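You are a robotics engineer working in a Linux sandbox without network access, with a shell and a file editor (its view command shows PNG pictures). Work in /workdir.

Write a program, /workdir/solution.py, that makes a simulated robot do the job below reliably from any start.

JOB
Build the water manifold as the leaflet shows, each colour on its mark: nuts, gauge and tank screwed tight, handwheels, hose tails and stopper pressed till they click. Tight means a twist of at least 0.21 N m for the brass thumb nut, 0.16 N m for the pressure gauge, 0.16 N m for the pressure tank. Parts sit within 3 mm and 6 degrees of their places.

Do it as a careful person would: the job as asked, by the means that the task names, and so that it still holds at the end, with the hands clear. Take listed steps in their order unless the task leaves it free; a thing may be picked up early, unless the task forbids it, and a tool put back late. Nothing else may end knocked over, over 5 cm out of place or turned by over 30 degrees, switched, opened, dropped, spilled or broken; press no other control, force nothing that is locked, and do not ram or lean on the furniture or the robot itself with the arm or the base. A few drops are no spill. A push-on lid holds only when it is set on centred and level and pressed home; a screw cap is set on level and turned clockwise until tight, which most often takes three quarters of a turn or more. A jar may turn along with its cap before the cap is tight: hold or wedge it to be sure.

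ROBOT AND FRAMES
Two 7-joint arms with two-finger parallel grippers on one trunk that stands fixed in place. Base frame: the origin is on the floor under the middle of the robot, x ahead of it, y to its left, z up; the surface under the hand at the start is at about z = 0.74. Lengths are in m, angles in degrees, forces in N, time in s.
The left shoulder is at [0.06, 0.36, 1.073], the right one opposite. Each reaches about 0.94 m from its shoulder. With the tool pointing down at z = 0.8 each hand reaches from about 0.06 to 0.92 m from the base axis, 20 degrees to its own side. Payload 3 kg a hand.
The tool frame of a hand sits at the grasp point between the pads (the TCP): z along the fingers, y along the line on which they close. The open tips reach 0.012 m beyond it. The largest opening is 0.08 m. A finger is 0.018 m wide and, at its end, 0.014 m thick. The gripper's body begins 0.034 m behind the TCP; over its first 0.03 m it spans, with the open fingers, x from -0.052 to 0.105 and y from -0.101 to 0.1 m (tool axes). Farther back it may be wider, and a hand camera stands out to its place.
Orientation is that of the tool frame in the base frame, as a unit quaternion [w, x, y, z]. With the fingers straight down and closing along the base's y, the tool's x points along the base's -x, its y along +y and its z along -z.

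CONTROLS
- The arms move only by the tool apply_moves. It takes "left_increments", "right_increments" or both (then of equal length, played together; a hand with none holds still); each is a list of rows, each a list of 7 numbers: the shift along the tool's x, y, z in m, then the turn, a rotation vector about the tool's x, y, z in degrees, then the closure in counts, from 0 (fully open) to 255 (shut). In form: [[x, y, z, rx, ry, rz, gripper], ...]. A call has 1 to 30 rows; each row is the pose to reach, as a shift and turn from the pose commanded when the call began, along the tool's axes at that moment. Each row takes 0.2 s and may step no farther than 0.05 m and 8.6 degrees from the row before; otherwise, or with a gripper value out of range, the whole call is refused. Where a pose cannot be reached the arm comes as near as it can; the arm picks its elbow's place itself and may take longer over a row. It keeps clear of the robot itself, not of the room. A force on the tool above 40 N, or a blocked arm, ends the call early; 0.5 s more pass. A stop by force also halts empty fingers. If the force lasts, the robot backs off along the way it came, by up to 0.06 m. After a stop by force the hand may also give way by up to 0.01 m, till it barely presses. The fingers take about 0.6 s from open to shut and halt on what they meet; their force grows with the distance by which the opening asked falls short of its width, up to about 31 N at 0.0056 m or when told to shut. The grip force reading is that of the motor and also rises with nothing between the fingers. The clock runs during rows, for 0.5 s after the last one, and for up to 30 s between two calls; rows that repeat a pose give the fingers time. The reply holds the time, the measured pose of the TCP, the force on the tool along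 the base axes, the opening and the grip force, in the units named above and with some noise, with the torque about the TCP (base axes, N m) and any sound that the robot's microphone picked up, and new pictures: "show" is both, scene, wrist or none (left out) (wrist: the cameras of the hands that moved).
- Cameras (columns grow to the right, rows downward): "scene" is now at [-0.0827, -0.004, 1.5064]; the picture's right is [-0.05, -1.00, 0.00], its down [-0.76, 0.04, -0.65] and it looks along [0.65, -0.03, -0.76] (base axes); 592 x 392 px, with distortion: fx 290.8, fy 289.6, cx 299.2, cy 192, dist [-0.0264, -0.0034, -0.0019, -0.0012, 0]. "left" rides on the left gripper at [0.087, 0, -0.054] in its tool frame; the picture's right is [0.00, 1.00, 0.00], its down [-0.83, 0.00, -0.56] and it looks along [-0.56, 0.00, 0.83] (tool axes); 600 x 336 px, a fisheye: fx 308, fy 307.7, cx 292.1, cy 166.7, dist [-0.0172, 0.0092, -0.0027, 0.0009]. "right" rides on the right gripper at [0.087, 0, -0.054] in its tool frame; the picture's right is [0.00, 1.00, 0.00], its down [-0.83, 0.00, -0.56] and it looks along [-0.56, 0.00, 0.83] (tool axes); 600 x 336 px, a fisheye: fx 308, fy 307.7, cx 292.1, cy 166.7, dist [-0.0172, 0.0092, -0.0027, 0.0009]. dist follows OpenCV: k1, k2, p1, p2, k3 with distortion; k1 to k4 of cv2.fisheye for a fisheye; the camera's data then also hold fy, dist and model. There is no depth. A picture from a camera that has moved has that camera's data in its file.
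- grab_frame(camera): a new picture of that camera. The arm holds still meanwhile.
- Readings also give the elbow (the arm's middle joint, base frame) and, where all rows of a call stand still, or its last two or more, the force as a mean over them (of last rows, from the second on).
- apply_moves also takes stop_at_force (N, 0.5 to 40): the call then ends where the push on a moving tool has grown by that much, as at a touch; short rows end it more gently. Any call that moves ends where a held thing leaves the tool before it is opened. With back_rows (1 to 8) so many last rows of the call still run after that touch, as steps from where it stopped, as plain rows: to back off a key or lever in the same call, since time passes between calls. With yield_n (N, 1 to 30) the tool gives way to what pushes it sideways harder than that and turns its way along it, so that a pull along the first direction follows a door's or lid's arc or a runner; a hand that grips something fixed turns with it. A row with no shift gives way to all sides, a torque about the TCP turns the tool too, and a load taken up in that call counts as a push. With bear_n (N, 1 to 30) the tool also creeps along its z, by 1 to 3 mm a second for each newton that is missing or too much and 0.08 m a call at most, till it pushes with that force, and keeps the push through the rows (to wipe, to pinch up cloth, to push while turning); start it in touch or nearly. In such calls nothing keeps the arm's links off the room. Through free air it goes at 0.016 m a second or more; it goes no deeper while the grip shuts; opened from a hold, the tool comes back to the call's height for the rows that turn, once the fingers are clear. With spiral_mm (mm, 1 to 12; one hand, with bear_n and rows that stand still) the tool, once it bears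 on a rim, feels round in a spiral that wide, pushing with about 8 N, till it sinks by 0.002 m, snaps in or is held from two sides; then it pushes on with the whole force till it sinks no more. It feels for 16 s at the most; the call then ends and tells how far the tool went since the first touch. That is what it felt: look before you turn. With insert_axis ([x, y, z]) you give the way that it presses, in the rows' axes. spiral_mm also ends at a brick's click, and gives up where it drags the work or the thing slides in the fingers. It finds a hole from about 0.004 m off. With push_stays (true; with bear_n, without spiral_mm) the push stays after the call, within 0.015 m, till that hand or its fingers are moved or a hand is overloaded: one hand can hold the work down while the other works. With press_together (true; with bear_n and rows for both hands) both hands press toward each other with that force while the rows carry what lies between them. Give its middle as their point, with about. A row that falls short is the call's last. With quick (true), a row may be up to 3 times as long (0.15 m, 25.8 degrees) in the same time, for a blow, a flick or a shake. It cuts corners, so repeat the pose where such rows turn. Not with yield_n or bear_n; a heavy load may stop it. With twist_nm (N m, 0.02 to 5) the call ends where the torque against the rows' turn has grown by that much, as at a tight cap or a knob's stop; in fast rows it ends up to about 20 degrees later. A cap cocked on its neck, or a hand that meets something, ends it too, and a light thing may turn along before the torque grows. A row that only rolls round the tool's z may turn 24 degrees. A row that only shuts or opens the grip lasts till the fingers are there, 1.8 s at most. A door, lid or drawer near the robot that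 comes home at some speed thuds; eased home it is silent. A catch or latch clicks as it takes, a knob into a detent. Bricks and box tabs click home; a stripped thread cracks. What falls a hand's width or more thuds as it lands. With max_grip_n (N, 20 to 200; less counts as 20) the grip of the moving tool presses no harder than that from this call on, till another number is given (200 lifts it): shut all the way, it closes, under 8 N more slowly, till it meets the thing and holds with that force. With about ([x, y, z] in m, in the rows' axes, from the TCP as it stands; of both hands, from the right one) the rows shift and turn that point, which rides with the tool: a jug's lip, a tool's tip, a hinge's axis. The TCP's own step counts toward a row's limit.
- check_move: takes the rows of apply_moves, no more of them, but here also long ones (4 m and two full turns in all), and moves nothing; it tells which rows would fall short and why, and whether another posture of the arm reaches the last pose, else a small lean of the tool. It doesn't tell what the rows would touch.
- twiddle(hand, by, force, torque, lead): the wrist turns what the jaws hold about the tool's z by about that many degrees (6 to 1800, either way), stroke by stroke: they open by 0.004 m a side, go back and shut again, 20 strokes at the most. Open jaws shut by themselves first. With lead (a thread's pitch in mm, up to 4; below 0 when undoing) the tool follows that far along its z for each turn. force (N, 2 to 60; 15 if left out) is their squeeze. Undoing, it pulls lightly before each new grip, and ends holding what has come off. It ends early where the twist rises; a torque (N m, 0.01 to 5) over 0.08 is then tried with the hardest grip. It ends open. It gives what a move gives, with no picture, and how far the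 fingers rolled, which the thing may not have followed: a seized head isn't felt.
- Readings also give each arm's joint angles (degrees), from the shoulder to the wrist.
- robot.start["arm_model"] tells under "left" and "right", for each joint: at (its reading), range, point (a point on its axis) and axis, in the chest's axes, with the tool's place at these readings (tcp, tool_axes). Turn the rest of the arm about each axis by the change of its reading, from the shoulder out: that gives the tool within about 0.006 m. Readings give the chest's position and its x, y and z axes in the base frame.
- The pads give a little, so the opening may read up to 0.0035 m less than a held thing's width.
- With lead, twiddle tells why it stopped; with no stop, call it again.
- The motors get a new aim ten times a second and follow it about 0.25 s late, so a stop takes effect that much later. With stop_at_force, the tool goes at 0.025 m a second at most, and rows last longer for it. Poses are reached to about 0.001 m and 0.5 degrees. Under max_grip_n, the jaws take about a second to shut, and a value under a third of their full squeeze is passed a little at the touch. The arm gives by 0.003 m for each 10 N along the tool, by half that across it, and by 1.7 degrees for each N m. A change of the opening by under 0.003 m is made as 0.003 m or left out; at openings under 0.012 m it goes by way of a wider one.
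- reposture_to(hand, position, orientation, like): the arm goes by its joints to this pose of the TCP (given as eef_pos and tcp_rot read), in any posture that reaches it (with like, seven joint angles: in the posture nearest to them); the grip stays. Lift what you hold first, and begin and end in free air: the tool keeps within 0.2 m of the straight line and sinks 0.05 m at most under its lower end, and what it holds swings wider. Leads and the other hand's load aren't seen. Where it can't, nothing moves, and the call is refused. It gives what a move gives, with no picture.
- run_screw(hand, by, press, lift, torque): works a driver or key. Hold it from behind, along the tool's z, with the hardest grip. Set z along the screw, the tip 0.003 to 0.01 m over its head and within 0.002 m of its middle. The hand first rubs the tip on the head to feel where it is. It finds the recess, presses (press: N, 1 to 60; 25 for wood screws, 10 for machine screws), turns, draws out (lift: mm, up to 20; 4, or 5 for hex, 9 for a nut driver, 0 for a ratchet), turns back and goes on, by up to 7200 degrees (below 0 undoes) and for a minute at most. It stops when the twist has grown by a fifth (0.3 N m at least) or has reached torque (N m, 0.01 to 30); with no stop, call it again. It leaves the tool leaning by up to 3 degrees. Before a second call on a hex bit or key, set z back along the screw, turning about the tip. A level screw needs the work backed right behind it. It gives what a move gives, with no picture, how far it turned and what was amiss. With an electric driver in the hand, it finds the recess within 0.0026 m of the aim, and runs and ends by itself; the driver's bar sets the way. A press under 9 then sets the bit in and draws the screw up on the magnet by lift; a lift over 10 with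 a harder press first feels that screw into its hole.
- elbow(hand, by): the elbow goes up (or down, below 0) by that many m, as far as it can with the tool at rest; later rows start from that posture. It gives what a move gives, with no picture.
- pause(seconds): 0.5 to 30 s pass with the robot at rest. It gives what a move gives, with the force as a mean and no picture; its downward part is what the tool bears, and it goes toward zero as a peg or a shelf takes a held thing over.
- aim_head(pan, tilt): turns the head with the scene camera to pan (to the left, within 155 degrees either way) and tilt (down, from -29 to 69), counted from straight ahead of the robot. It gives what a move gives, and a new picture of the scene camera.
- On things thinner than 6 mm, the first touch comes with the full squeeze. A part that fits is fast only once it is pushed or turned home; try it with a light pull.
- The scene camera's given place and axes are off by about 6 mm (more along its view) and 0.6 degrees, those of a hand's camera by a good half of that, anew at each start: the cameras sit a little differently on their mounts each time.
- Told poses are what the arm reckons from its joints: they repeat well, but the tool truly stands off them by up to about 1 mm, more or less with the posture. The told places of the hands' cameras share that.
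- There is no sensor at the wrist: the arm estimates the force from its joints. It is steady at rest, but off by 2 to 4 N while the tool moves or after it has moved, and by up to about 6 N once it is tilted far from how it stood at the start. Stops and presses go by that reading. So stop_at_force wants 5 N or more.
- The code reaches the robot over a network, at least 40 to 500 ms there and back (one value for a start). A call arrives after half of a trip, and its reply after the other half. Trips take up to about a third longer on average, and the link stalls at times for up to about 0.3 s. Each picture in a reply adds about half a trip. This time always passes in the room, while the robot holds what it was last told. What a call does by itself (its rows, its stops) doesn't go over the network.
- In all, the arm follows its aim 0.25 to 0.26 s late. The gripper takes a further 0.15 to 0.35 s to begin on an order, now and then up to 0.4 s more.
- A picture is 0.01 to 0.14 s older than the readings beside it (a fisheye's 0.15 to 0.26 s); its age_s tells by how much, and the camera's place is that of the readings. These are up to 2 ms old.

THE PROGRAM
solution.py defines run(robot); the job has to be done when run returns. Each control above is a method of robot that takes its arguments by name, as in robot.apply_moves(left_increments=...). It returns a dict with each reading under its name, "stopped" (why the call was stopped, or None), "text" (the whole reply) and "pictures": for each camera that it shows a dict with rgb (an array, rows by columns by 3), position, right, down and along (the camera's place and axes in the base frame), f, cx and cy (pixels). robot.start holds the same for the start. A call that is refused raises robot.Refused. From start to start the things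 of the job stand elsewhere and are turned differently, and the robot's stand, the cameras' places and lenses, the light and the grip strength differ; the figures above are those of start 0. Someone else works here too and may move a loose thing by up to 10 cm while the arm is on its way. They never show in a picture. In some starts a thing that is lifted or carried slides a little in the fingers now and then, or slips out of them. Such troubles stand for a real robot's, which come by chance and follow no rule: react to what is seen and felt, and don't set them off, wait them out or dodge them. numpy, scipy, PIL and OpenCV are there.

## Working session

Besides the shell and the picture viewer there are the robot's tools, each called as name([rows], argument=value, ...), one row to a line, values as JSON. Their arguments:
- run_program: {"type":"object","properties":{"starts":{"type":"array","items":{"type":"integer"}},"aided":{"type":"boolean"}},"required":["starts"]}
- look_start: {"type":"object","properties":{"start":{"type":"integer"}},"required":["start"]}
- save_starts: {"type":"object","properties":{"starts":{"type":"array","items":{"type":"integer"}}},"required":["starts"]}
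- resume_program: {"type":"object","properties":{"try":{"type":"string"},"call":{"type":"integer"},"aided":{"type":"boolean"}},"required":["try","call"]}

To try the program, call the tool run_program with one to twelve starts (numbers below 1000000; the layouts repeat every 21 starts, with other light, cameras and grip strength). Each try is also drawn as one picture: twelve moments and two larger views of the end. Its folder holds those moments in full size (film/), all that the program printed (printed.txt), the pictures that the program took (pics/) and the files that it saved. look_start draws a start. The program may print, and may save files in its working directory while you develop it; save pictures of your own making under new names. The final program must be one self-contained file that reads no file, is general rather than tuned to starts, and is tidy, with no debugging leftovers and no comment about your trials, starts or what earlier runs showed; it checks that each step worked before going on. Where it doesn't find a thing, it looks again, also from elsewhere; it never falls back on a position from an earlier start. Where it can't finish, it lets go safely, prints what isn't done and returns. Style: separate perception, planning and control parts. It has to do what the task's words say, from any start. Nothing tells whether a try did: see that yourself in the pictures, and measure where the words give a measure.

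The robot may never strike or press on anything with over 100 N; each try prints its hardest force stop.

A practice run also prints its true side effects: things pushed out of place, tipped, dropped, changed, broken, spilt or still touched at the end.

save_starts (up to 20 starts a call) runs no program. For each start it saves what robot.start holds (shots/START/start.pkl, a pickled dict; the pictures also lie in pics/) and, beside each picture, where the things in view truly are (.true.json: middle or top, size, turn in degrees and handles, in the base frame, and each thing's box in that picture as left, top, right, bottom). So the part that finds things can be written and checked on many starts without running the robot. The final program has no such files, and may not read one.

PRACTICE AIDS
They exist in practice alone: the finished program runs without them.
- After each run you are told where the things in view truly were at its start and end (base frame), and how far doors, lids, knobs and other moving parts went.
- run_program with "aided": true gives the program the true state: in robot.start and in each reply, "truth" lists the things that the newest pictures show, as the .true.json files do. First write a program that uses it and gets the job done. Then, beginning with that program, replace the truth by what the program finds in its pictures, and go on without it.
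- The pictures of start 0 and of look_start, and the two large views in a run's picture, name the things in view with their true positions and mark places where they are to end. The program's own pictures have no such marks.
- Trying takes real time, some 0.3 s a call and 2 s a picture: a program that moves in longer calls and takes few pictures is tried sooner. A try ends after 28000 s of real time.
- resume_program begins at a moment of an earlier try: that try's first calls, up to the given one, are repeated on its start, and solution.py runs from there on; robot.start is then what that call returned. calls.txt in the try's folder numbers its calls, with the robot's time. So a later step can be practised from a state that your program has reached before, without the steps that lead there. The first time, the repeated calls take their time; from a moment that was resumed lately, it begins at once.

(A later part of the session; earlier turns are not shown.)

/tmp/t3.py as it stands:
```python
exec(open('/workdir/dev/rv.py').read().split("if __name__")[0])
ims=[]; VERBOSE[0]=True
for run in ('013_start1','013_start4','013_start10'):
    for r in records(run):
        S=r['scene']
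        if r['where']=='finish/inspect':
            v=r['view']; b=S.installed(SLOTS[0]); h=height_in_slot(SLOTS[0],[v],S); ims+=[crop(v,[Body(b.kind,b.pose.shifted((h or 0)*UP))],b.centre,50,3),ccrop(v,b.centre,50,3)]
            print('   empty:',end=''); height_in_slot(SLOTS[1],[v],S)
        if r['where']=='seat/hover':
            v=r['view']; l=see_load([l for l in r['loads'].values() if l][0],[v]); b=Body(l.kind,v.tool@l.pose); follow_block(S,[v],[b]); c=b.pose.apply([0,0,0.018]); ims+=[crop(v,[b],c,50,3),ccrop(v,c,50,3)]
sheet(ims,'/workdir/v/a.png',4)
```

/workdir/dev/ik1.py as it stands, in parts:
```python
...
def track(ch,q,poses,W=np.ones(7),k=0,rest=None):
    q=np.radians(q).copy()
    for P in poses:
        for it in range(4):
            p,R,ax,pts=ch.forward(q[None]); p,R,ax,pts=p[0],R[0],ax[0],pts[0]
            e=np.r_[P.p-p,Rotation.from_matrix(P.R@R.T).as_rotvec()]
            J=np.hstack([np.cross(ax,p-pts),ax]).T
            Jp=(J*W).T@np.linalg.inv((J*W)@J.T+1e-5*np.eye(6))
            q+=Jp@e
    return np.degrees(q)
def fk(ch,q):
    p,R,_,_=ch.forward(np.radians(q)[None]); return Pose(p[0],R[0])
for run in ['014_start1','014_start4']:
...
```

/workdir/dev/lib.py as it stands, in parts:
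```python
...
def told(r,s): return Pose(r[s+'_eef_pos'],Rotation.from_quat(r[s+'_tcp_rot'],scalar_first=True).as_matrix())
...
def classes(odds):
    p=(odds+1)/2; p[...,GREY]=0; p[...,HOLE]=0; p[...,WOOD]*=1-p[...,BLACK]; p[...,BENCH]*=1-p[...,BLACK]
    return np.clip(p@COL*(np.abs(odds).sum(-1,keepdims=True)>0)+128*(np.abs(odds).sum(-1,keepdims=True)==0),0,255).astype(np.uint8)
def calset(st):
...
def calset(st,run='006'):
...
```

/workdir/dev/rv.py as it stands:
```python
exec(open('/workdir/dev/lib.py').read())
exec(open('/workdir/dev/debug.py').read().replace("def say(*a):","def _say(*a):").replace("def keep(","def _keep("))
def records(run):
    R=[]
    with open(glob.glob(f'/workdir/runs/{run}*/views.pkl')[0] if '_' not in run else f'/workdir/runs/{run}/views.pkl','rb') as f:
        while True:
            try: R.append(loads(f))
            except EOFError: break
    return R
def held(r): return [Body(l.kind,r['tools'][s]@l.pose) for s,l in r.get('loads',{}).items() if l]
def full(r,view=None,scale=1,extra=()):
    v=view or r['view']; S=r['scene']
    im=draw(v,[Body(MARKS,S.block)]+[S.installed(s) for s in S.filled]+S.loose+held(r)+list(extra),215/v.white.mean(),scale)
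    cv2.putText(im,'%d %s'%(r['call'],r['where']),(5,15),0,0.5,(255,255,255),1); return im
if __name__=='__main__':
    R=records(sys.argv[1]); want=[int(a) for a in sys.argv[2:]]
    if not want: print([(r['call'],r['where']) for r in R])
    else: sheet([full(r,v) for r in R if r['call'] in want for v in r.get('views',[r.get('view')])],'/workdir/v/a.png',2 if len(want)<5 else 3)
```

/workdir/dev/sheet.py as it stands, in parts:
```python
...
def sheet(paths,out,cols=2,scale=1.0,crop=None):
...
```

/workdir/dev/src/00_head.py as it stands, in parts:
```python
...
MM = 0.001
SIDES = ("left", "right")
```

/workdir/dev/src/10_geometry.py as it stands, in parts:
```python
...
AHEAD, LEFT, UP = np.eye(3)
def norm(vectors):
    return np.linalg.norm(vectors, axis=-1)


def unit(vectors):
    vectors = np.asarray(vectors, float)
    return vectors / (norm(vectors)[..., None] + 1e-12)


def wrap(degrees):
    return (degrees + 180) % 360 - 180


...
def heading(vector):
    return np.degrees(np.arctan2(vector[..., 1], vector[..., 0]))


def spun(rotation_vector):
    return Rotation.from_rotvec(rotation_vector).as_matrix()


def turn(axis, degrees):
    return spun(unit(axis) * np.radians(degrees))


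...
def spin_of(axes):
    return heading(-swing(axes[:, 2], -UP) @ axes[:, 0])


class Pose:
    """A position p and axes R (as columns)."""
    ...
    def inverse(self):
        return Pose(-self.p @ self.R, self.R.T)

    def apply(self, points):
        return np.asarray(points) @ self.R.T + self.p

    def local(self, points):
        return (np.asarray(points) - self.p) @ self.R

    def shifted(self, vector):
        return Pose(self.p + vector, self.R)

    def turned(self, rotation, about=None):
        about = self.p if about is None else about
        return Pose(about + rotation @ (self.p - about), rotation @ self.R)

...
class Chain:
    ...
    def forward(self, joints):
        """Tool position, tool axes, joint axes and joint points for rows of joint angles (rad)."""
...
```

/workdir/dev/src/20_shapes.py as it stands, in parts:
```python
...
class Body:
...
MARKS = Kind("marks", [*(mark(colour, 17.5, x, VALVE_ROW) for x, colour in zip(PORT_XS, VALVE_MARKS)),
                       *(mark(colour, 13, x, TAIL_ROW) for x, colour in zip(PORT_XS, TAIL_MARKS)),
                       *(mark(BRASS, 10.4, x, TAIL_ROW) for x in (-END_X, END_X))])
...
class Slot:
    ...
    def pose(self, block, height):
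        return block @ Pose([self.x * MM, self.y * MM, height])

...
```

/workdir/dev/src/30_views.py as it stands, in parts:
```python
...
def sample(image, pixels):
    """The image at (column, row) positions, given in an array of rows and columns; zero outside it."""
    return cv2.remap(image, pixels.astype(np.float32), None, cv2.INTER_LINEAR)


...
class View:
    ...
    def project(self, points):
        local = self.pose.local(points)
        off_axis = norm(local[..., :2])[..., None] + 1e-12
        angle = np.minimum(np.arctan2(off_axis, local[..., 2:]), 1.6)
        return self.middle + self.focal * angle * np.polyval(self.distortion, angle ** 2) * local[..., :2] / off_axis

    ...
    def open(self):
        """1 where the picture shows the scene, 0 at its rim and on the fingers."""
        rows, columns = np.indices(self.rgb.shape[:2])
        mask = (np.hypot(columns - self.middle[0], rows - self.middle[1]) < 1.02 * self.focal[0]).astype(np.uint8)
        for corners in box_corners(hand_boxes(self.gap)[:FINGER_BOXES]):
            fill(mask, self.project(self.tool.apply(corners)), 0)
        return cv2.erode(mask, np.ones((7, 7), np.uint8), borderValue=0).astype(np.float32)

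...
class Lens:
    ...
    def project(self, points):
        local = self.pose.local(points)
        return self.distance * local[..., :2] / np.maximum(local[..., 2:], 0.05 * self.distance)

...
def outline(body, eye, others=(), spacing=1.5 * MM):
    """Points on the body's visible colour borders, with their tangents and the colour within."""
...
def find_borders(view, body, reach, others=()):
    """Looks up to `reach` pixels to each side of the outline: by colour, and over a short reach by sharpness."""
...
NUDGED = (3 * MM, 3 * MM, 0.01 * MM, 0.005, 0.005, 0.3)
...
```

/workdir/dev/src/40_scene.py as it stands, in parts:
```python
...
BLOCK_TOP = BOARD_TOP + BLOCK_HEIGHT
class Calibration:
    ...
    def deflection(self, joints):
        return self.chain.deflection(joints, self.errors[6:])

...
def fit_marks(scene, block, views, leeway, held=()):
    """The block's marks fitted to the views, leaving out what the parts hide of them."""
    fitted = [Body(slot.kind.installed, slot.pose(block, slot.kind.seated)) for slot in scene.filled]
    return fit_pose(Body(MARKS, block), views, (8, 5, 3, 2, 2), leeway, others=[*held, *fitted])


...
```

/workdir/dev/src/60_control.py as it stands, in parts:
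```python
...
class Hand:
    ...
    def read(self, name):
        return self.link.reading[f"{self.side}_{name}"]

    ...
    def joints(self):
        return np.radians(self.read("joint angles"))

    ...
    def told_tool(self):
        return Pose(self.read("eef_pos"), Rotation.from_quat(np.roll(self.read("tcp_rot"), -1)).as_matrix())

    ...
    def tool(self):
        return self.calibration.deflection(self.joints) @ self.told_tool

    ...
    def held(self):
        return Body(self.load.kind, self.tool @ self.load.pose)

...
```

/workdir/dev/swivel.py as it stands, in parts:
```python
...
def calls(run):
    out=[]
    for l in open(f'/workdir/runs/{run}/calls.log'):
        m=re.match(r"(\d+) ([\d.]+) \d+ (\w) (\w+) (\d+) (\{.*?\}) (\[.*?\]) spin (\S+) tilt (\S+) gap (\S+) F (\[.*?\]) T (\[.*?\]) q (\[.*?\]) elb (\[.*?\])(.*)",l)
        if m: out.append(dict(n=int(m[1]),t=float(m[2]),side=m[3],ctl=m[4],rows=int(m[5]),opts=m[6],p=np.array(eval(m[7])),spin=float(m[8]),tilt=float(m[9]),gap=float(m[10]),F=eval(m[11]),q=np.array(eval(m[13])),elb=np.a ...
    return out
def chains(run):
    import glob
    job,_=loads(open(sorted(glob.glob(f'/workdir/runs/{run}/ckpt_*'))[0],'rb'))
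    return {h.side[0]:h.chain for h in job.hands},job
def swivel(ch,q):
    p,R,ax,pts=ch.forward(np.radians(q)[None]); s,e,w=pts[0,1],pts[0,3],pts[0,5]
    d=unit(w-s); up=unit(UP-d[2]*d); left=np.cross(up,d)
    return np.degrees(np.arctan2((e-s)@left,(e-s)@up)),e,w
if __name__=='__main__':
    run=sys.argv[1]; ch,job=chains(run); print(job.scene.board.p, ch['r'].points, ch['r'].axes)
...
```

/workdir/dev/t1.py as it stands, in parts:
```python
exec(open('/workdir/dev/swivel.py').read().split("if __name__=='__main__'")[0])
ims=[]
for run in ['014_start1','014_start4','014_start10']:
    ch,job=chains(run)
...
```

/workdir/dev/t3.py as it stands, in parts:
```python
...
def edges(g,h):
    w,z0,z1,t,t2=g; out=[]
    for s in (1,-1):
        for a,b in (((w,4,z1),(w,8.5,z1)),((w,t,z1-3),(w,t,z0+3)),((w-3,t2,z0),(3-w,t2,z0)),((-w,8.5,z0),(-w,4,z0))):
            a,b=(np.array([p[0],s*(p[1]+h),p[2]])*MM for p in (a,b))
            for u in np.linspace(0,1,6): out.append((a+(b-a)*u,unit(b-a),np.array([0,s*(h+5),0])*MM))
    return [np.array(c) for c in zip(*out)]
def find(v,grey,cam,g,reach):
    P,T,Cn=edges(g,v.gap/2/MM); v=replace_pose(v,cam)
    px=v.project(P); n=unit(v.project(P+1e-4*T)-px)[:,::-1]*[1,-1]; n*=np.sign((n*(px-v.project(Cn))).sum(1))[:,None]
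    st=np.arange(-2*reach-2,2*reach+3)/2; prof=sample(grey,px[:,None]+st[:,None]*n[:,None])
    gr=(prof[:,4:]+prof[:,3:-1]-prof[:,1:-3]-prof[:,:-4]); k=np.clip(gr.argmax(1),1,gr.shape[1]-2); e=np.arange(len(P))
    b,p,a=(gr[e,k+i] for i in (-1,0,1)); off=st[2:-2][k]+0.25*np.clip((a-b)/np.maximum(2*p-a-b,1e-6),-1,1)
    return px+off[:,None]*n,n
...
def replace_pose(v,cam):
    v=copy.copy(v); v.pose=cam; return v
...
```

```bash
cd /workdir; cat > dev/t4.py <<'E'
exec(open('/workdir/dev/t3.py').read().split("D=[]")[0])
G=np.array([8.13,-5.75,10.14,10.07,8.37])
def solve(V,B,C,pads,focal=False,pp=False,jsig=0.1):
    close=[v for v in V if norm(v.pose.p-B.p)<0.36]
    obs=[]
    for v in close:
        m=Body(MARKS,B); P,T,_=outline(m,v.pose.p); px=v.project(P); n=unit(v.project(P+1e-4*T)-px)[:,::-1]*[1,-1]
        b=find_borders(v,m,2)
        lines=px[:,None]+np.array([-3,0,3])[:,None]*n[:,None]
        steps=np.arange(-4-6,4+7)/2; ln=px[:,None]+steps[:,None]*n[:,None]; shown=sample(v.open,ln[:,[4,len(steps)//2,-5]]).min(1)>0.9
        P,px,n=P[shown],px[shown],n[shown]; k=b.weights>0.5
        obs.append((v,B.local(P[k]),(px+b.offsets[:,None]*n)[k],n[k]))
    pobs=[]
    for side in SIDES:
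        vs=[v for v in V if v.side==side]; v=vs[0]; grey=np.sqrt(np.median([x.rgb for x in vs],0).mean(2)).astype(np.float32)
        cam=v.tool.inverse()@v.pose
        for reach in (9,5,3):
            o,n=find(v,grey,cam,G,reach)
            f=least_squares(lambda s:((replace_pose(v,cam.shifted(s*MM)).project(edges(G,v.gap/2/MM)[0])-o)*n).sum(1),np.zeros(3),loss='soft_l1',f_scale=0.4); cam=cam.shifted(f.x*MM)
        pobs.append((v,o,n))
    axes={id(v):C[v.side].chain.forward(v.joints[None]) for v in close}
    def cam(v,x,tool=False):
        e=x[4+16*SIDES.index(v.side):][:16]; w=copy.copy(v); mount=Pose(e[:3]*MM,spun(np.radians(e[3:6])))
        if tool: w.pose=v.told_tool.inverse()@v.told@mount
        else:
            _,_,ax,pt=axes[id(v)]; o=np.radians(e[6:13]); w.pose=Pose(o@np.cross(pt[0],ax[0]),spun(o@ax[0]))@v.told@mount
        w.focal=v.focal*(1+e[13]/100); w.middle=v.middle+e[14:16]; return w
    def res(x,parts=False):
        Bx=B.turned(turn(UP,x[3])).shifted(x[:3]*MM)
        r=[((cam(v,x).project(Bx.apply(P))-o)*n).sum(1)-x[-1] for v,P,o,n in obs]
        rp=np.concatenate([((cam(v,x,True).project(edges(G,v.gap/2/MM)[0])-o)*n).sum(1) for v,o,n in pobs])
        if parts: return np.concatenate(r),rp
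        sig=np.r_[[4]*3,[.5]*3,[jsig]*7,1 if focal else 1e-3,[3 if pp else 1e-3]*2]
        return np.concatenate(r+[rp*pads,x[4:20]/sig,x[20:36]/sig,[(Bx.p[2]-BLOCK_TOP)/MM/0.3]])
    x0=np.r_[0,0,0,0,*[np.r_[C[s].errors[:3]/MM,np.degrees(C[s].errors[3:]),0,0,0] for s in SIDES],0]
    f=least_squares(res,x0,loss='soft_l1',f_scale=0.5,max_nfev=8,x_scale='jac'); r,rp=res(f.x,True)
    return f.x,np.sqrt(np.mean(np.minimum(r**2,1))),np.median(np.abs(rp)),len(r),f.cost
for st in (1,5,13):
    L,V,B,C=calset(st)
    for kw in (dict(pads=0),dict(pads=3),dict(pads=3,focal=True),dict(pads=3,focal=True,pp=True)):
        x,a,b,n,c=solve(V,B,C,**kw); print(st,kw,'marks %.3f pads %.2f n %d cost %.0f swell %.2f'%(a,b,n,c,x[-1]),x[:4]); print('     L',x[4:20]); print('     R',x[20:36])
E
OMP_NUM_THREADS=1 timeout 550 python3 dev/t4.py
```

```text
1 {'pads': 0} marks 0.242 pads 2.77 n 2967 cost 82 swell -0.24 [ 0.15  0.12 -0.33 -0.02]
     L [ 2.66  1.32  0.7  -0.03  0.01 -0.05  0.12  0.03 -0.02  0.15 -0.14 -0.17  0.   -0.    0.   -0.  ]
     R [ 0.07 -0.35 -2.08 -0.21 -0.1  -0.27  0.08  0.24 -0.08 -0.25 -0.02  0.07 -0.   -0.   -0.   -0.  ]
1 {'pads': 3} marks 0.332 pads 0.13 n 2967 cost 185 swell -0.24 [-0.19 -1.36 -0.62 -0.03]
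     L [ 0.04 -0.53  0.83 -0.36  0.58 -0.23 -0.    0.15  0.23  0.01 -0.23 -0.1  -0.18  0.   -0.   -0.  ]
     R [-2.22 -0.23 -2.23 -0.23  0.41 -0.44  0.14  0.19 -0.23 -0.09  0.02  0.03  0.22  0.   -0.   -0.  ]
1 {'pads': 3, 'focal': True} marks 0.334 pads 0.14 n 2967 cost 183 swell -0.24 [-0.19 -1.34 -0.68 -0.03]
     L [ 0.09 -0.52  0.58 -0.36  0.56 -0.2   0.    0.14  0.22  0.01 -0.23 -0.09 -0.15  0.13 -0.   -0.  ]
     R [-2.29 -0.23 -2.34 -0.22  0.43 -0.45  0.13  0.19 -0.22 -0.09  0.01  0.03  0.25  0.07 -0.   -0.  ]
1 {'pads': 3, 'focal': True, 'pp': True} marks 0.328 pads 0.12 n 2967 cost 171 swell -0.24 [-0.26 -1.31 -0.66 -0.04]
     L [-0.16 -0.68  0.37 -0.15  0.23 -0.22  0.03  0.14  0.2   0.02 -0.22 -0.09 -0.19  0.2  -2.08 -1.29]
     R [-2.45 -0.31 -2.19 -0.2  -0.07 -0.46  0.13  0.21 -0.2  -0.11 -0.    0.05  0.27 -0.01 -2.89 -0.25]
5 {'pads': 0} marks 0.279 pads 1.82 n 2970 cost 106 swell -0.24 [-0.09 -0.33 -0.79  0.  ]
     L [ 2.6  -0.04  2.45 -0.02  0.04 -0.08 -0.05  0.12 -0.04  0.15 -0.12 -0.17  0.01 -0.    0.   -0.  ]
     R [-4.13 -1.49  3.91 -0.45  0.03  0.42  0.16  0.01 -0.17  0.02 -0.07 -0.16  0.01 -0.   -0.   -0.  ]
5 {'pads': 3} marks 0.338 pads 0.19 n 2970 cost 202 swell -0.24 [-0.62 -0.09 -0.3   0.01]
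     L [ 4.87 -2.    2.94 -0.44 -0.51  0.06 -0.07  0.03  0.03  0.18 -0.14 -0.09  0.39  0.    0.   -0.  ]
     R [-4.68 -2.36  3.25 -0.71  0.17  0.35  0.12  0.07 -0.08 -0.02 -0.09 -0.11  0.19  0.   -0.   -0.  ]
5 {'pads': 3, 'focal': True} marks 0.322 pads 0.22 n 2970 cost 214 swell -0.24 [-0.32 -0.02 -0.5   0.02]
     L [ 3.78 -1.68  2.79 -0.33 -0.19 -0.23 -0.04  0.03 -0.03  0.17 -0.13 -0.1  -0.01  0.08  0.   -0.  ]
     R [-4.51 -2.25  2.5  -0.62  0.12  0.4   0.1   0.03 -0.07 -0.02 -0.08 -0.12  0.08  0.53 -0.   -0.  ]
5 {'pads': 3, 'focal': True, 'pp': True} marks 0.318 pads 0.21 n 2970 cost 202 swell -0.24 [-0.34  0.01 -0.4   0.02]
     L [ 4.07 -1.81  2.79 -0.21 -0.06 -0.18 -0.04  0.03 -0.04  0.17 -0.12 -0.09  0.04  0.06  1.08 -0.88]
     R [-4.59 -2.29  2.54 -0.58  0.05  0.38  0.1   0.03 -0.07 -0.02 -0.08 -0.12  0.1   0.5  -0.47 -0.3 ]
13 {'pads': 0} marks 0.235 pads 1.18 n 3022 cost 79 swell -0.26 [ 0.5  -0.3   0.02  0.01]
     L [-0.61  2.74  4.02 -0.13 -0.25  0.26 -0.1   0.12 -0.02 -0.01  0.07 -0.16 -0.01  0.    0.    0.  ]
     R [ 1.07  0.07 -5.03 -0.23  0.22 -0.1  -0.17 -0.05  0.23  0.06 -0.08 -0.1  -0.    0.    0.   -0.  ]
13 {'pads': 3} marks 0.312 pads 0.11 n 3022 cost 137 swell -0.26 [ 0.29 -1.37  0.01 -0.11]
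     L [ 0.19  3.46  5.6   0.15 -0.41  0.21 -0.03 -0.03 -0.01  0.04  0.08 -0.21 -0.11 -0.    0.    0.  ]
     R [ 1.03 -0.24 -5.93 -0.37  0.2   0.01 -0.14  0.01  0.11  0.1  -0.06 -0.12 -0.07  0.   -0.   -0.  ]
13 {'pads': 3, 'focal': True} marks 0.253 pads 0.14 n 3022 cost 104 swell -0.26 [ 0.25 -0.02 -0.05 -0.01]
     L [ 0.19  2.99  6.74 -0.07 -0.45  0.29 -0.07  0.1  -0.04  0.01  0.05 -0.11  0.09 -0.98  0.    0.  ]
     R [ 0.91 -0.13 -7.03 -0.28  0.24 -0.01 -0.07 -0.03  0.15  0.05 -0.04 -0.07 -0.07  0.73  0.   -0.  ]
13 {'pads': 3, 'focal': True, 'pp': True} marks 0.262 pads 0.13 n 3022 cost 105 swell -0.26 [ 0.06 -0.09 -0.24 -0.02]
     L [ 0.13  3.28  7.   -0.09 -0.35  0.14 -0.05  0.13 -0.05 -0.02  0.07 -0.08 -0.1  -1.01  0.24  0.34]
     R [ 0.95 -0.15 -6.83 -0.31  0.22  0.   -0.03  0.01  0.11  0.03 -0.03 -0.04 -0.07  0.6  -0.02  0.01]
```

```bash
cd /workdir; grep -E "^(19[3-9]|20[0-9]|21[0-8]) " runs/014_start1/calls.log | sed 's/ elb.*//' | cut -c1-260; grep -E "^ +(18[0-9]|19[0-9]|2[0-2][0-9]) .*(block ag|slot)" runs/014_start1/log.txt
```

```text
193 363.8 782 l apply_moves 1 {} [0.55, 0.159, 0.8663] spin 72.6 tilt 0.1 gap 0.0385 F [2.1, -1.7, 0.8] T [0.01, 0.27, 0.06] q [20.3, 16.1, 1.9, 131.7, -1.2, 32.1, 95.8]
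194 365.6 784 l apply_moves 6 {'stop_at_force': 9} [0.5502, 0.1595, 0.8367] spin 73.1 tilt 0.5 gap 0.0385 F [0.9, -0.5, 2.8] T [-0.04, 0.18, 0.19] q [20.1, 20.0, 1.9, 131.6, -0.6, 28.2, 95.6]
195 370.0 798 l apply_moves 15 {'twist_nm': 0.35, 'max_grip_n': 20} [0.549, 0.1573, 0.8362] spin 144.0 tilt 0.4 gap 0.0278 F [1.0, -6.4, 1.1] T [0.1, 0.26, 0.02] q [-32.2, 33.6, 52.2, 128.8, -44.7, 37.8, -163.2]
196 374.0 804 l apply_moves 14 {} [0.5503, 0.1591, 0.8362] spin 50.9 tilt 0.3 gap 0.0387 F [1.1, -1.9, 1.9] T [0.08, 0.13, -0.04] q [18.1, 20.1, 3.9, 131.6, -2.4, 28.1, 74.8]
197 378.0 819 l apply_moves 14 {'twist_nm': 0.35, 'max_grip_n': 20} [0.5473, 0.1586, 0.8362] spin 142.3 tilt 0.4 gap 0.0278 F [-6.8, -1.3, 2.0] T [-0.01, 0.07, 0.03] q [-32.5, 33.6, 52.5, 128.9, -44.6, 38.3, -165.0]
198 382.0 825 l apply_moves 14 {} [0.5503, 0.1586, 0.8365] spin 51.4 tilt 0.2 gap 0.0387 F [1.4, -2.9, 2.2] T [0.19, 0.26, -0.01] q [18.5, 20.1, 3.6, 131.5, -2.3, 28.3, 75.4]
199 382.9 826 l apply_moves 2 {} [0.5503, 0.1598, 0.835] spin 51.0 tilt 0.3 gap 0.0387 F [2.4, -3.0, 1.8] T [0.21, 0.36, 0.06] q [18.3, 20.3, 3.6, 131.5, -2.5, 28.1, 74.9]
200 387.1 843 l apply_moves 14 {'twist_nm': 0.35, 'max_grip_n': 20} [0.5473, 0.1591, 0.8344] spin 142.9 tilt 0.2 gap 0.0278 F [-5.2, -3.0, -0.4] T [-0.14, 0.18, -0.04] q [-31.6, 33.2, 51.4, 129.0, -44.2, 37.5, -164.7]
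201 391.1 851 l apply_moves 14 {} [0.5508, 0.1603, 0.8352] spin 51.4 tilt 0.3 gap 0.0387 F [0.1, 0.5, 0.8] T [-0.09, 0.06, -0.05] q [19.1, 20.3, 2.8, 131.4, -1.6, 28.1, 74.5]
202 392.1 851 l apply_moves 2 {} [0.5498, 0.1589, 0.8343] spin 50.8 tilt 0.3 gap 0.0387 F [-0.4, -1.0, 2.4] T [0.05, 0.06, 0.02] q [19.1, 20.4, 3.0, 131.5, -1.7, 28.0, 74.2]
203 396.1 868 l apply_moves 14 {'twist_nm': 0.35, 'max_grip_n': 20} [0.5482, 0.1587, 0.8335] spin 143.2 tilt 0.1 gap 0.0278 F [-4.4, -1.1, 2.7] T [0.01, 0.19, -0.02] q [-31.1, 33.3, 51.1, 128.7, -44.4, 37.7, -164.3]
204 400.4 875 l apply_moves 14 {} [0.5498, 0.159, 0.834] spin 51.0 tilt 0.5 gap 0.0387 F [1.5, -1.3, 2.9] T [0.0, 0.19, -0.1] q [19.3, 20.3, 2.8, 131.7, -1.7, 27.7, 74.4]
205 401.4 876 l apply_moves 2 {} [0.5506, 0.1586, 0.8332] spin 50.8 tilt 0.3 gap 0.0387 F [0.7, -1.5, 2.8] T [-0.02, 0.14, -0.11] q [19.8, 20.6, 2.4, 131.3, -2.4, 28.0, 74.9]
206 406.8 901 l apply_moves 14 {'twist_nm': 0.35, 'max_grip_n': 20} [0.5481, 0.1586, 0.8324] spin 142.6 tilt 0.3 gap 0.0278 F [-6.4, -0.4, 2.4] T [0.15, 0.13, -0.12] q [-30.4, 33.1, 50.4, 128.6, -44.0, 37.7, -164.9]
207 410.8 908 l apply_moves 14 {} [0.5504, 0.1592, 0.8334] spin 50.9 tilt 0.2 gap 0.0387 F [1.1, -0.6, 2.8] T [-0.03, 0.15, -0.02] q [19.9, 20.6, 2.2, 131.3, -1.4, 28.2, 74.3]
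208 411.8 909 l apply_moves 2 {} [0.5504, 0.1589, 0.8329] spin 50.6 tilt 0.5 gap 0.0387 F [1.0, 0.2, 2.8] T [-0.16, 0.09, 0.06] q [20.3, 20.6, 1.9, 131.4, -2.2, 27.8, 74.6]
209 416.0 930 l apply_moves 14 {'twist_nm': 0.35, 'max_grip_n': 20} [0.5482, 0.1586, 0.832] spin 142.7 tilt 0.2 gap 0.0278 F [-3.6, -1.8, 4.0] T [0.15, 0.08, 0.0] q [-30.0, 32.7, 49.8, 128.9, -43.8, 36.8, -164.9]
210 420.2 938 l apply_moves 14 {} [0.5506, 0.1591, 0.8326] spin 51.4 tilt 0.2 gap 0.0387 F [0.8, 0.4, 0.8] T [-0.19, 0.23, -0.04] q [21.0, 20.6, 1.2, 131.4, -1.4, 27.9, 74.8]
211 421.2 939 l apply_moves 2 {} [0.5504, 0.1588, 0.832] spin 50.9 tilt 0.3 gap 0.0387 F [1.3, 0.1, 0.7] T [-0.13, 0.2, -0.02] q [20.9, 20.7, 1.3, 131.3, -1.5, 27.8, 74.4]
212 425.2 956 l apply_moves 14 {'twist_nm': 0.35, 'max_grip_n': 20} [0.5482, 0.1589, 0.8312] spin 143.2 tilt 0.1 gap 0.0278 F [-3.6, 0.5, 1.9] T [-0.15, 0.08, -0.03] q [-29.8, 32.7, 49.6, 128.9, -43.5, 36.7, -164.8]
213 429.4 963 l apply_moves 14 {} [0.5499, 0.1589, 0.8319] spin 52.1 tilt 0.3 gap 0.0387 F [0.4, -0.4, 0.9] T [-0.02, -0.01, -0.04] q [21.6, 20.6, 0.6, 131.5, -1.0, 27.7, 75.2]
214 430.3 963 l apply_moves 2 {} [0.551, 0.1591, 0.831] spin 51.7 tilt 0.5 gap 0.0387 F [1.2, -0.8, 1.4] T [0.05, 0.05, 0.02] q [21.0, 20.8, 1.1, 131.5, -0.5, 27.3, 74.2]
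215 433.9 978 l apply_moves 11 {'twist_nm': 0.35, 'max_grip_n': 20} [0.5475, 0.1573, 0.8305] spin -154.7 tilt 0.4 gap 0.0278 F [-6.0, -3.7, 1.9] T [0.19, 0.23, 0.04] q [-19.3, 27.5, 39.4, 129.8, -32.3, 32.7, -109.8]
216 437.7 985 l apply_moves 12 {} [0.5509, 0.1589, 0.8312] spin 59.2 tilt 0.1 gap 0.0387 F [0.5, -1.8, 1.4] T [0.07, 0.16, -0.05] q [22.9, 20.9, -0.6, 131.2, 0.5, 27.8, 81.1]
217 438.7 986 l apply_moves 2 {} [0.55, 0.1588, 0.8297] spin 58.7 tilt 0.1 gap 0.0387 F [1.2, -0.4, 2.7] T [-0.09, 0.11, 0.04] q [22.8, 20.9, -0.5, 131.4, 0.4, 27.6, 80.7]
218 453.6 1030 l twiddle 0 {'by': 180, 'force': 25, 'torque': 0.27, 'lead': 1.0499999999999998} [0.5486, 0.158, 0.8299] spin -24.0 tilt 0.0 gap 0.0428 F [1.3, -3.4, 0.4] T [0.27, 0.23, 0.06] q [7.4, 21.6, 14.0, 131.3, -10.9, 28.1, 6.1]
 181   345 block ag 1.00 n 54 [-0.9  -0.18  0.  ] -0.01
 191   360 block ag 0.90 n 47 [ 0.48  0.16 -0.  ] 0.02
 191   360 slot thumb nut at -134 mm along the block ag 0.82 n 59 share 0.89 [ 0.22 -0.05  5.7 ]
 219   455 block ag 0.85 n 117 [-0.72  1.02 -0.  ] -0.0
 219   455 slot thumb nut at -134 mm along the block ag 0.81 n 58 share 0.90 [ 0.03  0.   -0.27]
```

```bash
cd /workdir; python3 - <<'E'
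s=open('dev/t4.py').read()
s=s.replace("k=b.weights>0.5","k=(b.weights>0.5)&(np.arange(len(P))%3==0)")
s=s.replace("    f=least_squares(res,x0,loss='soft_l1',f_scale=0.5,max_nfev=8,x_scale='jac'); r,rp=res(f.x,True)\n    return f.x,np.sqrt(np.mean(np.minimum(r**2,1))),np.median(np.abs(rp)),len(r),f.cost",
"""    x=x0
    for it in range(4):
        r0=res(x); J=np.stack([(res(x+1e-3*e)-r0)/1e-3 for e in np.eye(len(x))],1); dx=0*x
        for _ in range(6):
            w=1/(1+((r0+J@dx)/1.0)**2); w[-33:]=1; dx=-np.linalg.solve(J.T@(w[:,None]*J),J.T@(w*r0))
        x=x+dx
    r,rp=res(x,True); per=np.split(r,np.cumsum([len(o[1]) for o in obs])[:-1])
    print('   per view',np.array([np.sqrt(np.mean(np.minimum(p**2,1))) for p in per]))
    return x,np.sqrt(np.mean(np.minimum(r**2,1))),np.median(np.abs(rp)),len(r),(res(x)[-33:]**2).sum()""")
s=s.replace("x[4:20]/sig,x[20:36]/sig,[(Bx.p[2]-BLOCK_TOP)/MM/0.3]","0.3*x[4:20]/sig,0.3*x[20:36]/sig,[(Bx.p[2]-BLOCK_TOP)/MM]")
s=s.replace("(dict(pads=0),dict(pads=3),dict(pads=3,focal=True),dict(pads=3,focal=True,pp=True))","(dict(pads=0),dict(pads=0,focal=True),dict(pads=1),dict(pads=1,focal=True),dict(pads=1,focal=True,pp=True,jsig=0.3))")
open('dev/t4.py','w').write(s)
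E
OMP_NUM_THREADS=1 timeout 550 python3 dev/t4.py
```

```text
   per view [0.27 0.26 0.2  0.22 0.38 0.28 0.18 0.21 0.2  0.29 0.16 0.34]
1 {'pads': 0} marks 0.246 pads 2.71 n 992 cost 3 swell -0.24 [ 0.17  0.03 -0.29 -0.03]
     L [ 2.69  1.5   0.72  0.    0.   -0.04  0.15  0.02 -0.04  0.16 -0.12 -0.19 -0.   -0.    0.   -0.  ]
     R [ 0.   -0.26 -2.11 -0.2  -0.08 -0.27  0.11  0.24 -0.13 -0.25 -0.01  0.08  0.   -0.   -0.   -0.  ]
   per view [0.27 0.27 0.2  0.21 0.34 0.29 0.18 0.21 0.2  0.28 0.17 0.34]
1 {'pads': 0, 'focal': True} marks 0.242 pads 2.42 n 992 cost 3 swell -0.24 [ 0.22 -0.   -0.34 -0.03]
     L [ 2.57  1.54  1.6   0.02  0.03 -0.03  0.13  0.03 -0.03  0.15 -0.12 -0.19 -0.   -0.34  0.   -0.  ]
     R [ 0.24 -0.17 -0.32 -0.17 -0.13 -0.28  0.09  0.25 -0.11 -0.26 -0.02  0.08 -0.   -0.69 -0.   -0.  ]
   per view [0.3  0.29 0.23 0.23 0.47 0.39 0.25 0.31 0.25 0.33 0.31 0.48]
1 {'pads': 1} marks 0.306 pads 0.23 n 992 cost 7 swell -0.24 [-0.04 -2.11 -0.59 -0.11]
     L [ 0.27 -0.26  0.94 -0.29  0.54 -0.18 -0.11  0.16  0.39  0.03 -0.25 -0.21 -0.17  0.   -0.   -0.  ]
     R [-2.35 -0.31 -2.19 -0.25  0.47 -0.45  0.25  0.19 -0.4  -0.12  0.02  0.13  0.31 -0.   -0.   -0.  ]
   per view [0.3  0.29 0.24 0.24 0.44 0.41 0.26 0.35 0.27 0.38 0.37 0.55]
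1 {'pads': 1, 'focal': True} marks 0.327 pads 0.20 n 992 cost 9 swell -0.24 [ 0.14 -2.69 -0.65 -0.13]
     L [-0.49 -0.56 -0.47 -0.31  0.72 -0.23 -0.19  0.17  0.5  -0.01 -0.28 -0.23 -0.27  0.65 -0.   -0.  ]
     R [-2.35 -0.32 -2.05 -0.26  0.47 -0.45  0.23  0.19 -0.42 -0.11  0.01  0.13  0.31 -0.09 -0.   -0.  ]
   per view [0.26 0.29 0.23 0.22 0.23 0.33 0.25 0.34 0.28 0.39 0.33 0.53]
1 {'pads': 1, 'focal': True, 'pp': True, 'jsig': 0.3} marks 0.308 pads 0.14 n 992 cost 3 swell -0.24 [ 0.19 -3.01 -0.82 -0.16]
     L [-0.72 -0.56 -0.67 -0.18  0.22 -0.25 -0.27  0.19  0.61 -0.   -0.3  -0.28 -0.31  0.76 -2.99 -0.59]
     R [-2.4  -0.55 -1.7   0.03 -0.72 -0.39  0.33  0.26 -0.54 -0.12  0.03  0.12  0.17 -0.38 -6.13 -2.08]
   per view [0.3  0.3  0.23 0.24 0.23 0.31 0.24 0.24 0.27 0.35 0.19 0.37]
5 {'pads': 0} marks 0.278 pads 1.76 n 995 cost 3 swell -0.25 [-0.03 -0.21 -0.63  0.01]
     L [ 2.67  0.05  2.48 -0.    0.01 -0.07 -0.05  0.09 -0.05  0.16 -0.12 -0.17  0.04 -0.    0.   -0.  ]
     R [-4.16 -1.46  3.86 -0.44  0.04  0.4   0.18  0.01 -0.18  0.01 -0.06 -0.16  0.03 -0.   -0.   -0.  ]
   per view [0.3  0.31 0.23 0.24 0.22 0.3  0.25 0.24 0.26 0.34 0.18 0.36]
5 {'pads': 0, 'focal': True} marks 0.275 pads 2.63 n 995 cost 3 swell -0.25 [ 0.05 -0.18 -0.67  0.02]
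     L [ 2.51  0.09  3.44  0.01  0.05 -0.06 -0.07  0.1  -0.04  0.16 -0.12 -0.18  0.03 -0.37  0.   -0.  ]
     R [-3.98 -1.38  5.07 -0.42 -0.    0.39  0.15  0.02 -0.16  0.   -0.07 -0.17  0.03 -0.47 -0.   -0.  ]
   per view [0.27 0.29 0.24 0.24 0.37 0.36 0.32 0.3  0.41 0.39 0.38 0.56]
5 {'pads': 1} marks 0.338 pads 0.24 n 995 cost 8 swell -0.24 [-1.27  0.89 -0.57  0.06]
     L [ 5.58 -2.22  2.67 -0.52 -0.72  0.13 -0.11  0.07  0.03  0.21 -0.18  0.02  0.56  0.    0.   -0.  ]
     R [-4.81 -2.26  3.31 -0.68  0.23  0.32  0.32  0.13 -0.17 -0.09 -0.05 -0.05  0.26  0.   -0.   -0.  ]
   per view [0.3  0.28 0.22 0.25 0.27 0.32 0.38 0.29 0.41 0.42 0.41 0.5 ]
5 {'pads': 1, 'focal': True} marks 0.338 pads 0.19 n 995 cost 8 swell -0.23 [-1.    0.86 -0.76  0.06]
     L [ 5.9  -2.3   1.57 -0.49 -0.79  0.14 -0.17  0.03  0.08  0.21 -0.19 -0.    0.59  0.64  0.   -0.  ]
     R [-4.77 -2.21  2.57 -0.62  0.22  0.33  0.26  0.08 -0.13 -0.06 -0.05 -0.09  0.21  0.5  -0.   -0.  ]
   per view [0.28 0.27 0.22 0.23 0.26 0.26 0.36 0.32 0.34 0.38 0.23 0.42]
5 {'pads': 1, 'focal': True, 'pp': True, 'jsig': 0.3} marks 0.305 pads 0.14 n 995 cost 4 swell -0.23 [-1.1   0.65 -0.68  0.03]
     L [ 6.04 -2.37  1.84 -0.74  1.05  0.05 -0.16  0.05  0.1   0.23 -0.2  -0.05  0.44  0.46  9.73  1.1 ]
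     R [-4.82 -2.32  2.68 -0.43 -0.46  0.36  0.43  0.04 -0.31  0.    0.   -0.13  0.12  0.39 -3.57 -1.23]
   per view [0.22 0.27 0.22 0.29 0.22 0.29 0.26 0.23 0.19 0.17 0.27 0.18]
13 {'pads': 0} marks 0.237 pads 1.31 n 1013 cost 2 swell -0.25 [ 0.52 -0.36  0.08  0.01]
     L [-0.66  2.73  4.   -0.14 -0.24  0.26 -0.1   0.12 -0.02 -0.02  0.08 -0.16 -0.03  0.    0.    0.  ]
     R [ 1.01  0.05 -5.   -0.22  0.23 -0.11 -0.15 -0.1   0.21  0.12 -0.08 -0.15  0.01  0.    0.   -0.  ]
   per view [0.22 0.27 0.23 0.29 0.21 0.26 0.26 0.23 0.19 0.17 0.27 0.18]
13 {'pads': 0, 'focal': True} marks 0.235 pads 0.89 n 1013 cost 2 swell -0.25 [ 0.5  -0.37  0.08  0.  ]
     L [-0.64  2.73  3.78 -0.14 -0.24  0.26 -0.1   0.12 -0.02 -0.02  0.08 -0.16 -0.03  0.09  0.    0.  ]
     R [ 0.87  0.01 -6.05 -0.23  0.26 -0.11 -0.14 -0.1   0.19  0.12 -0.07 -0.15  0.    0.4   0.   -0.  ]
   per view [0.27 0.28 0.21 0.3  0.35 0.34 0.31 0.29 0.2  0.2  0.45 0.54]
13 {'pads': 1} marks 0.296 pads 0.22 n 1013 cost 2 swell -0.25 [ 0.37 -1.18 -0.2  -0.09]
     L [-0.1   3.29  5.37  0.11 -0.32  0.18 -0.05  0.   -0.01  0.04  0.07 -0.22 -0.16 -0.    0.    0.  ]
     R [ 1.05 -0.13 -5.86 -0.33  0.19  0.01 -0.19  0.02  0.17  0.12 -0.08 -0.17 -0.08  0.   -0.   -0.  ]
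   per view [0.23 0.27 0.24 0.29 0.2  0.26 0.27 0.26 0.2  0.21 0.29 0.36]
13 {'pads': 1, 'focal': True} marks 0.254 pads 0.11 n 1013 cost 2 swell -0.25 [ 0.38  0.04 -0.09 -0.01]
     L [-0.02  3.13  6.92 -0.05 -0.36  0.17 -0.07  0.12 -0.05  0.    0.05 -0.12 -0.08 -1.07  0.    0.  ]
     R [ 0.93 -0.09 -7.06 -0.27  0.23 -0.01 -0.1  -0.05  0.18  0.08 -0.04 -0.13 -0.09  0.75  0.   -0.  ]
   per view [0.22 0.26 0.24 0.29 0.18 0.26 0.27 0.25 0.18 0.21 0.29 0.37]
13 {'pads': 1, 'focal': True, 'pp': True, 'jsig': 0.3} marks 0.250 pads 0.10 n 1013 cost 1 swell -0.25 [ 0.65  0.01 -0.02 -0.  ]
     L [-0.13  3.21  6.95 -0.27  0.06  0.11 -0.08  0.1  -0.06  0.02  0.06 -0.17 -0.17 -1.08  1.91  1.28]
     R [ 1.01 -0.09 -7.09 -0.18  0.38 -0.   -0.23 -0.05  0.31  0.09 -0.08 -0.17 -0.1   0.77  0.96 -0.42]
```

```bash
cd /workdir; cat > dev/t5.py <<'E'
exec(open('/workdir/dev/swivel.py').read().split("if __name__=='__main__'")[0])
for run in ['014_start1','014_start4','014_start10']:
    ch,job=chains(run); cs=calls(run); H={h.side[0]:h for h in job.hands}
    for a,c in zip(cs,cs[1:]):
        if 'twist' in c['opts'] and c['rows']>12:
            cal=H[c['side']].calibration
            t=lambda k:(cal.deflection(np.radians(k['q']))@Pose(k['p'])).p
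            print(run,c['side'],c['n'],'spin %.0f->%.0f'%(a['spin'],c['spin']),'told',(c['p']-a['p'])*1000,'true',(t(c)-t(a))*1000,'dF',np.subtract(c['F'],a['F']))
E
python3 dev/t5.py | awk 'NR%2==0'
```

```text
014_start1 l 197 spin 51->142 told [-3.  -0.5  0. ] true [-2.95 -1.06  0.46] dF [-7.9  0.6  0.1]
014_start1 l 203 spin 51->143 told [-1.6 -0.2 -0.8] true [-1.56 -0.76 -0.35] dF [-4.  -0.1  0.3]
014_start1 l 209 spin 51->143 told [-2.2 -0.3 -0.9] true [-2.17 -0.86 -0.47] dF [-4.6 -2.   1.2]
014_start1 r 241 spin -134->-56 told [ 0.  -0.5 -0.8] true [ 0.09 -0.67 -0.85] dF [-1.  -1.3  0.1]
014_start1 r 246 spin -149->-58 told [ 0.3 -0.2 -0.3] true [ 0.39 -0.36 -0.34] dF [0.9 0.4 0.7]
014_start1 r 251 spin -149->-58 told [-0.5  0.2 -0.6] true [-0.41  0.04 -0.64] dF [-2.4  0.2  0. ]
014_start1 r 258 spin -150->-57 told [ 0.7 -0.5 -0.2] true [ 0.8  -0.67 -0.23] dF [ 3.  -1.2 -0.6]
014_start4 l 164 spin 61->153 told [ 0.7  0.1 -0.4] true [ 0.47 -0.24 -0.57] dF [-0.5  5.6 -1.7]
014_start4 l 171 spin 61->153 told [-0.1  0.4 -0.5] true [-0.32  0.06 -0.66] dF [-2.1  0.5 -0.3]
014_start4 l 178 spin 60->153 told [-0.2  0.9 -0.8] true [-0.43  0.55 -0.96] dF [ 0.5  1.2 -1.6]
014_start4 r 211 spin -168->-108 told [ 0.9  1.6 -0.1] true [ 0.75  2.02 -0.23] dF [ 4.5  3.8 -1.5]
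014_start4 r 217 spin 161->-114 told [-0.2  1.  -0.5] true [-0.34  1.32 -0.61] dF [-1.3  1.8 -0.5]
014_start4 r 222 spin 162->-115 told [-0.5  0.1 -0.5] true [-0.63  0.41 -0.61] dF [-3.9  1.   0.5]
014_start4 r 228 spin 161->-116 told [-0.1  1.3 -0.4] true [-0.24  1.59 -0.5 ] dF [-0.9  2.   0. ]
014_start10 l 168 spin 35->126 told [-0.3  0.  -0.5] true [-0.49 -0.18 -0.54] dF [-5.4 -1.2 -2.1]
014_start10 l 175 spin 34->126 told [-0.4 -0.4 -0.5] true [-0.6  -0.59 -0.54] dF [-2.3 -2.3 -1.4]
014_start10 l 182 spin 35->125 told [-1.1  0.7 -0.6] true [-1.3   0.52 -0.64] dF [-2.2 -0.2 -0.3]
014_start10 r 211 spin -142->-66 told [ 0.2 -0.4 -0.5] true [ 0.27 -0.98 -0.76] dF [-0.7 -0.5  0.1]
014_start10 r 217 spin -152->-65 told [0.  1.2 0. ] true [ 0.05  0.63 -0.3 ] dF [-0.9  0.6 -2.3]
014_start10 r 224 spin -152->-66 told [-0.1  0.8 -0.6] true [-0.04  0.22 -0.86] dF [ 3.   4.  -0.8]
014_start10 r 229 spin -152->-63 told [ 1.   0.2 -0.7] true [ 1.03 -0.39 -1.04] dF [-0.5  0.1 -0.3]
```

```bash
cd /workdir; cat > dev/t6.py <<'E'
exec(open('/workdir/dev/swivel.py').read().split("if __name__=='__main__'")[0])
run=sys.argv[1]; R=records(run); b0=R[0]['scene'].block
for r in R:
    if 'view' in r:
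        v=r['view']; S=r['scene']
        if norm(v.pose.p-S.block.p)>0.25: continue
        f=fit_marks(S,S.block,[v],NUDGED,held(r))
        if f.agreement>0.6 and f.support>40: print(r['call'],v.side[0],'spin %4.0f'%spin_of(v.tool.R),'h %.0f'%((v.pose.p[2]-0.799)*1000),(f.body.pose.p-b0.p)[:2]*1000,'%.2f'%wrap(heading(f.body.pose.x)-heading(b0.x)),f.support,r['where'])
E
python3 dev/t6.py 014_start1
```

```text
57 r spin   65 h 114 [-0.6  -0.32] -0.02 167 seat/hover
62 r spin   60 h 152 [-0.61 -0.01] -0.01 198 finish/hover
62 r spin   60 h 152 [-0.6  -0.01] -0.00 198 finish/inspect
71 r spin   50 h 113 [-0.29 -0.27] -0.04 198 seat/hover
77 r spin   50 h 153 [-0.54 -0.14] 0.00 248 finish/hover
77 r spin   50 h 153 [-0.54 -0.14] 0.00 249 finish/inspect
89 l spin  -63 h 113 [0.05 0.54] 0.07 155 seat/hover
93 l spin  -63 h 98 [0.23 0.28] 0.05 138 advance/seat
97 l spin  -62 h 110 [0.14 0.18] 0.06 157 seat/line_up
98 l spin  -62 h 99 [-0.24  0.79] 0.06 150 seat/line_up
103 l spin  -60 h 152 [-0.08  0.33] -0.00 223 finish/hover
103 l spin  -60 h 152 [-0.08  0.32] -0.00 228 finish/inspect
112 l spin  -66 h 116 [-0.    0.65] 0.03 143 seat/hover
116 l spin  -66 h 98 [0.16 0.58] 0.00 137 advance/seat
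120 l spin  -65 h 106 [-0.01  0.3 ] 0.08 146 seat/line_up
125 l spin  -65 h 100 [0.1  0.54] 0.05 141 advance/seat
129 l spin  -65 h 113 [0.09 0.29] 0.02 147 seat/line_up
130 l spin  -65 h 100 [-0.02  0.4 ] 0.04 136 seat/line_up
135 l spin  -60 h 152 [0.29 0.3 ] 0.01 181 finish/hover
135 l spin  -60 h 152 [0.28 0.3 ] 0.01 178 finish/inspect
137 l spin  -89 h 93 [-0.3   0.45] 0.11 134 fetch/hover
145 l spin  -90 h 115 [0.4 0.1] -0.02 73 seat/hover
150 l spin  -90 h 88 [0.31 0.  ] 0.02 64 advance/seat
154 l spin  -89 h 109 [-0.07  0.19] -0.01 73 seat/line_up
155 l spin  -90 h 108 [0.01 0.07] -0.02 75 seat/line_up
159 l spin  -90 h 87 [0.39 0.08] 0.03 66 advance/seat
163 l spin  -89 h 109 [0.22 0.17] 0.03 73 seat/line_up
167 l spin  -90 h 86 [0.34 0.06] 0.05 66 advance/seat
172 l spin  -90 h 128 [0.59 0.27] 0.04 113 finish/hover
172 l spin  -90 h 128 [0.59 0.27] 0.05 113 finish/inspect
219 l spin  -24 h 134 [-0.55  1.27] 0.05 116 finish/inspect
265 r spin  131 h 134 [-0.72  0.39] -0.08 147 finish/inspect
275 r spin   90 h 126 [-1.11 -0.27] -0.17 63 hand_over/hover
286 l spin   46 h 120 [-1.26  0.53] -0.16 100 seat/hover
291 l spin   50 h 154 [-1.03  0.72] -0.12 94 finish/hover
291 l spin   50 h 154 [-1.02  0.72] -0.12 94 finish/inspect
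302 l spin   10 h 154 [-1.44  0.85] -0.10 143 finish/hover
302 l spin   10 h 154 [-1.44  0.85] -0.10 143 finish/inspect
343 l spin  -63 h 125 [-0.04  1.31] 0.12 64 seat/hover
347 l spin  -63 h 103 [-0.24  1.61] 0.09 49 advance/seat
352 l spin  -60 h 154 [-0.4   1.67] 0.02 102 finish/hover
352 l spin  -60 h 154 [-0.4   1.68] 0.01 101 finish/inspect
```

```bash
cd /workdir; cat > dev/t7.py <<'E'
exec(open('/workdir/dev/rv.py').read().split("if __name__")[0])
ims=[]
for run,c in (('014_start1',145),('014_start4',131),('014_start10',137)):
    r=[r for r in records(run) if r['call']==c][0]
    ims+=[full(r),classes(r['view'].odds)]
sheet(ims,'/workdir/v/a.png',2)
E
python3 dev/t7.py
```

```text
(no output)
```

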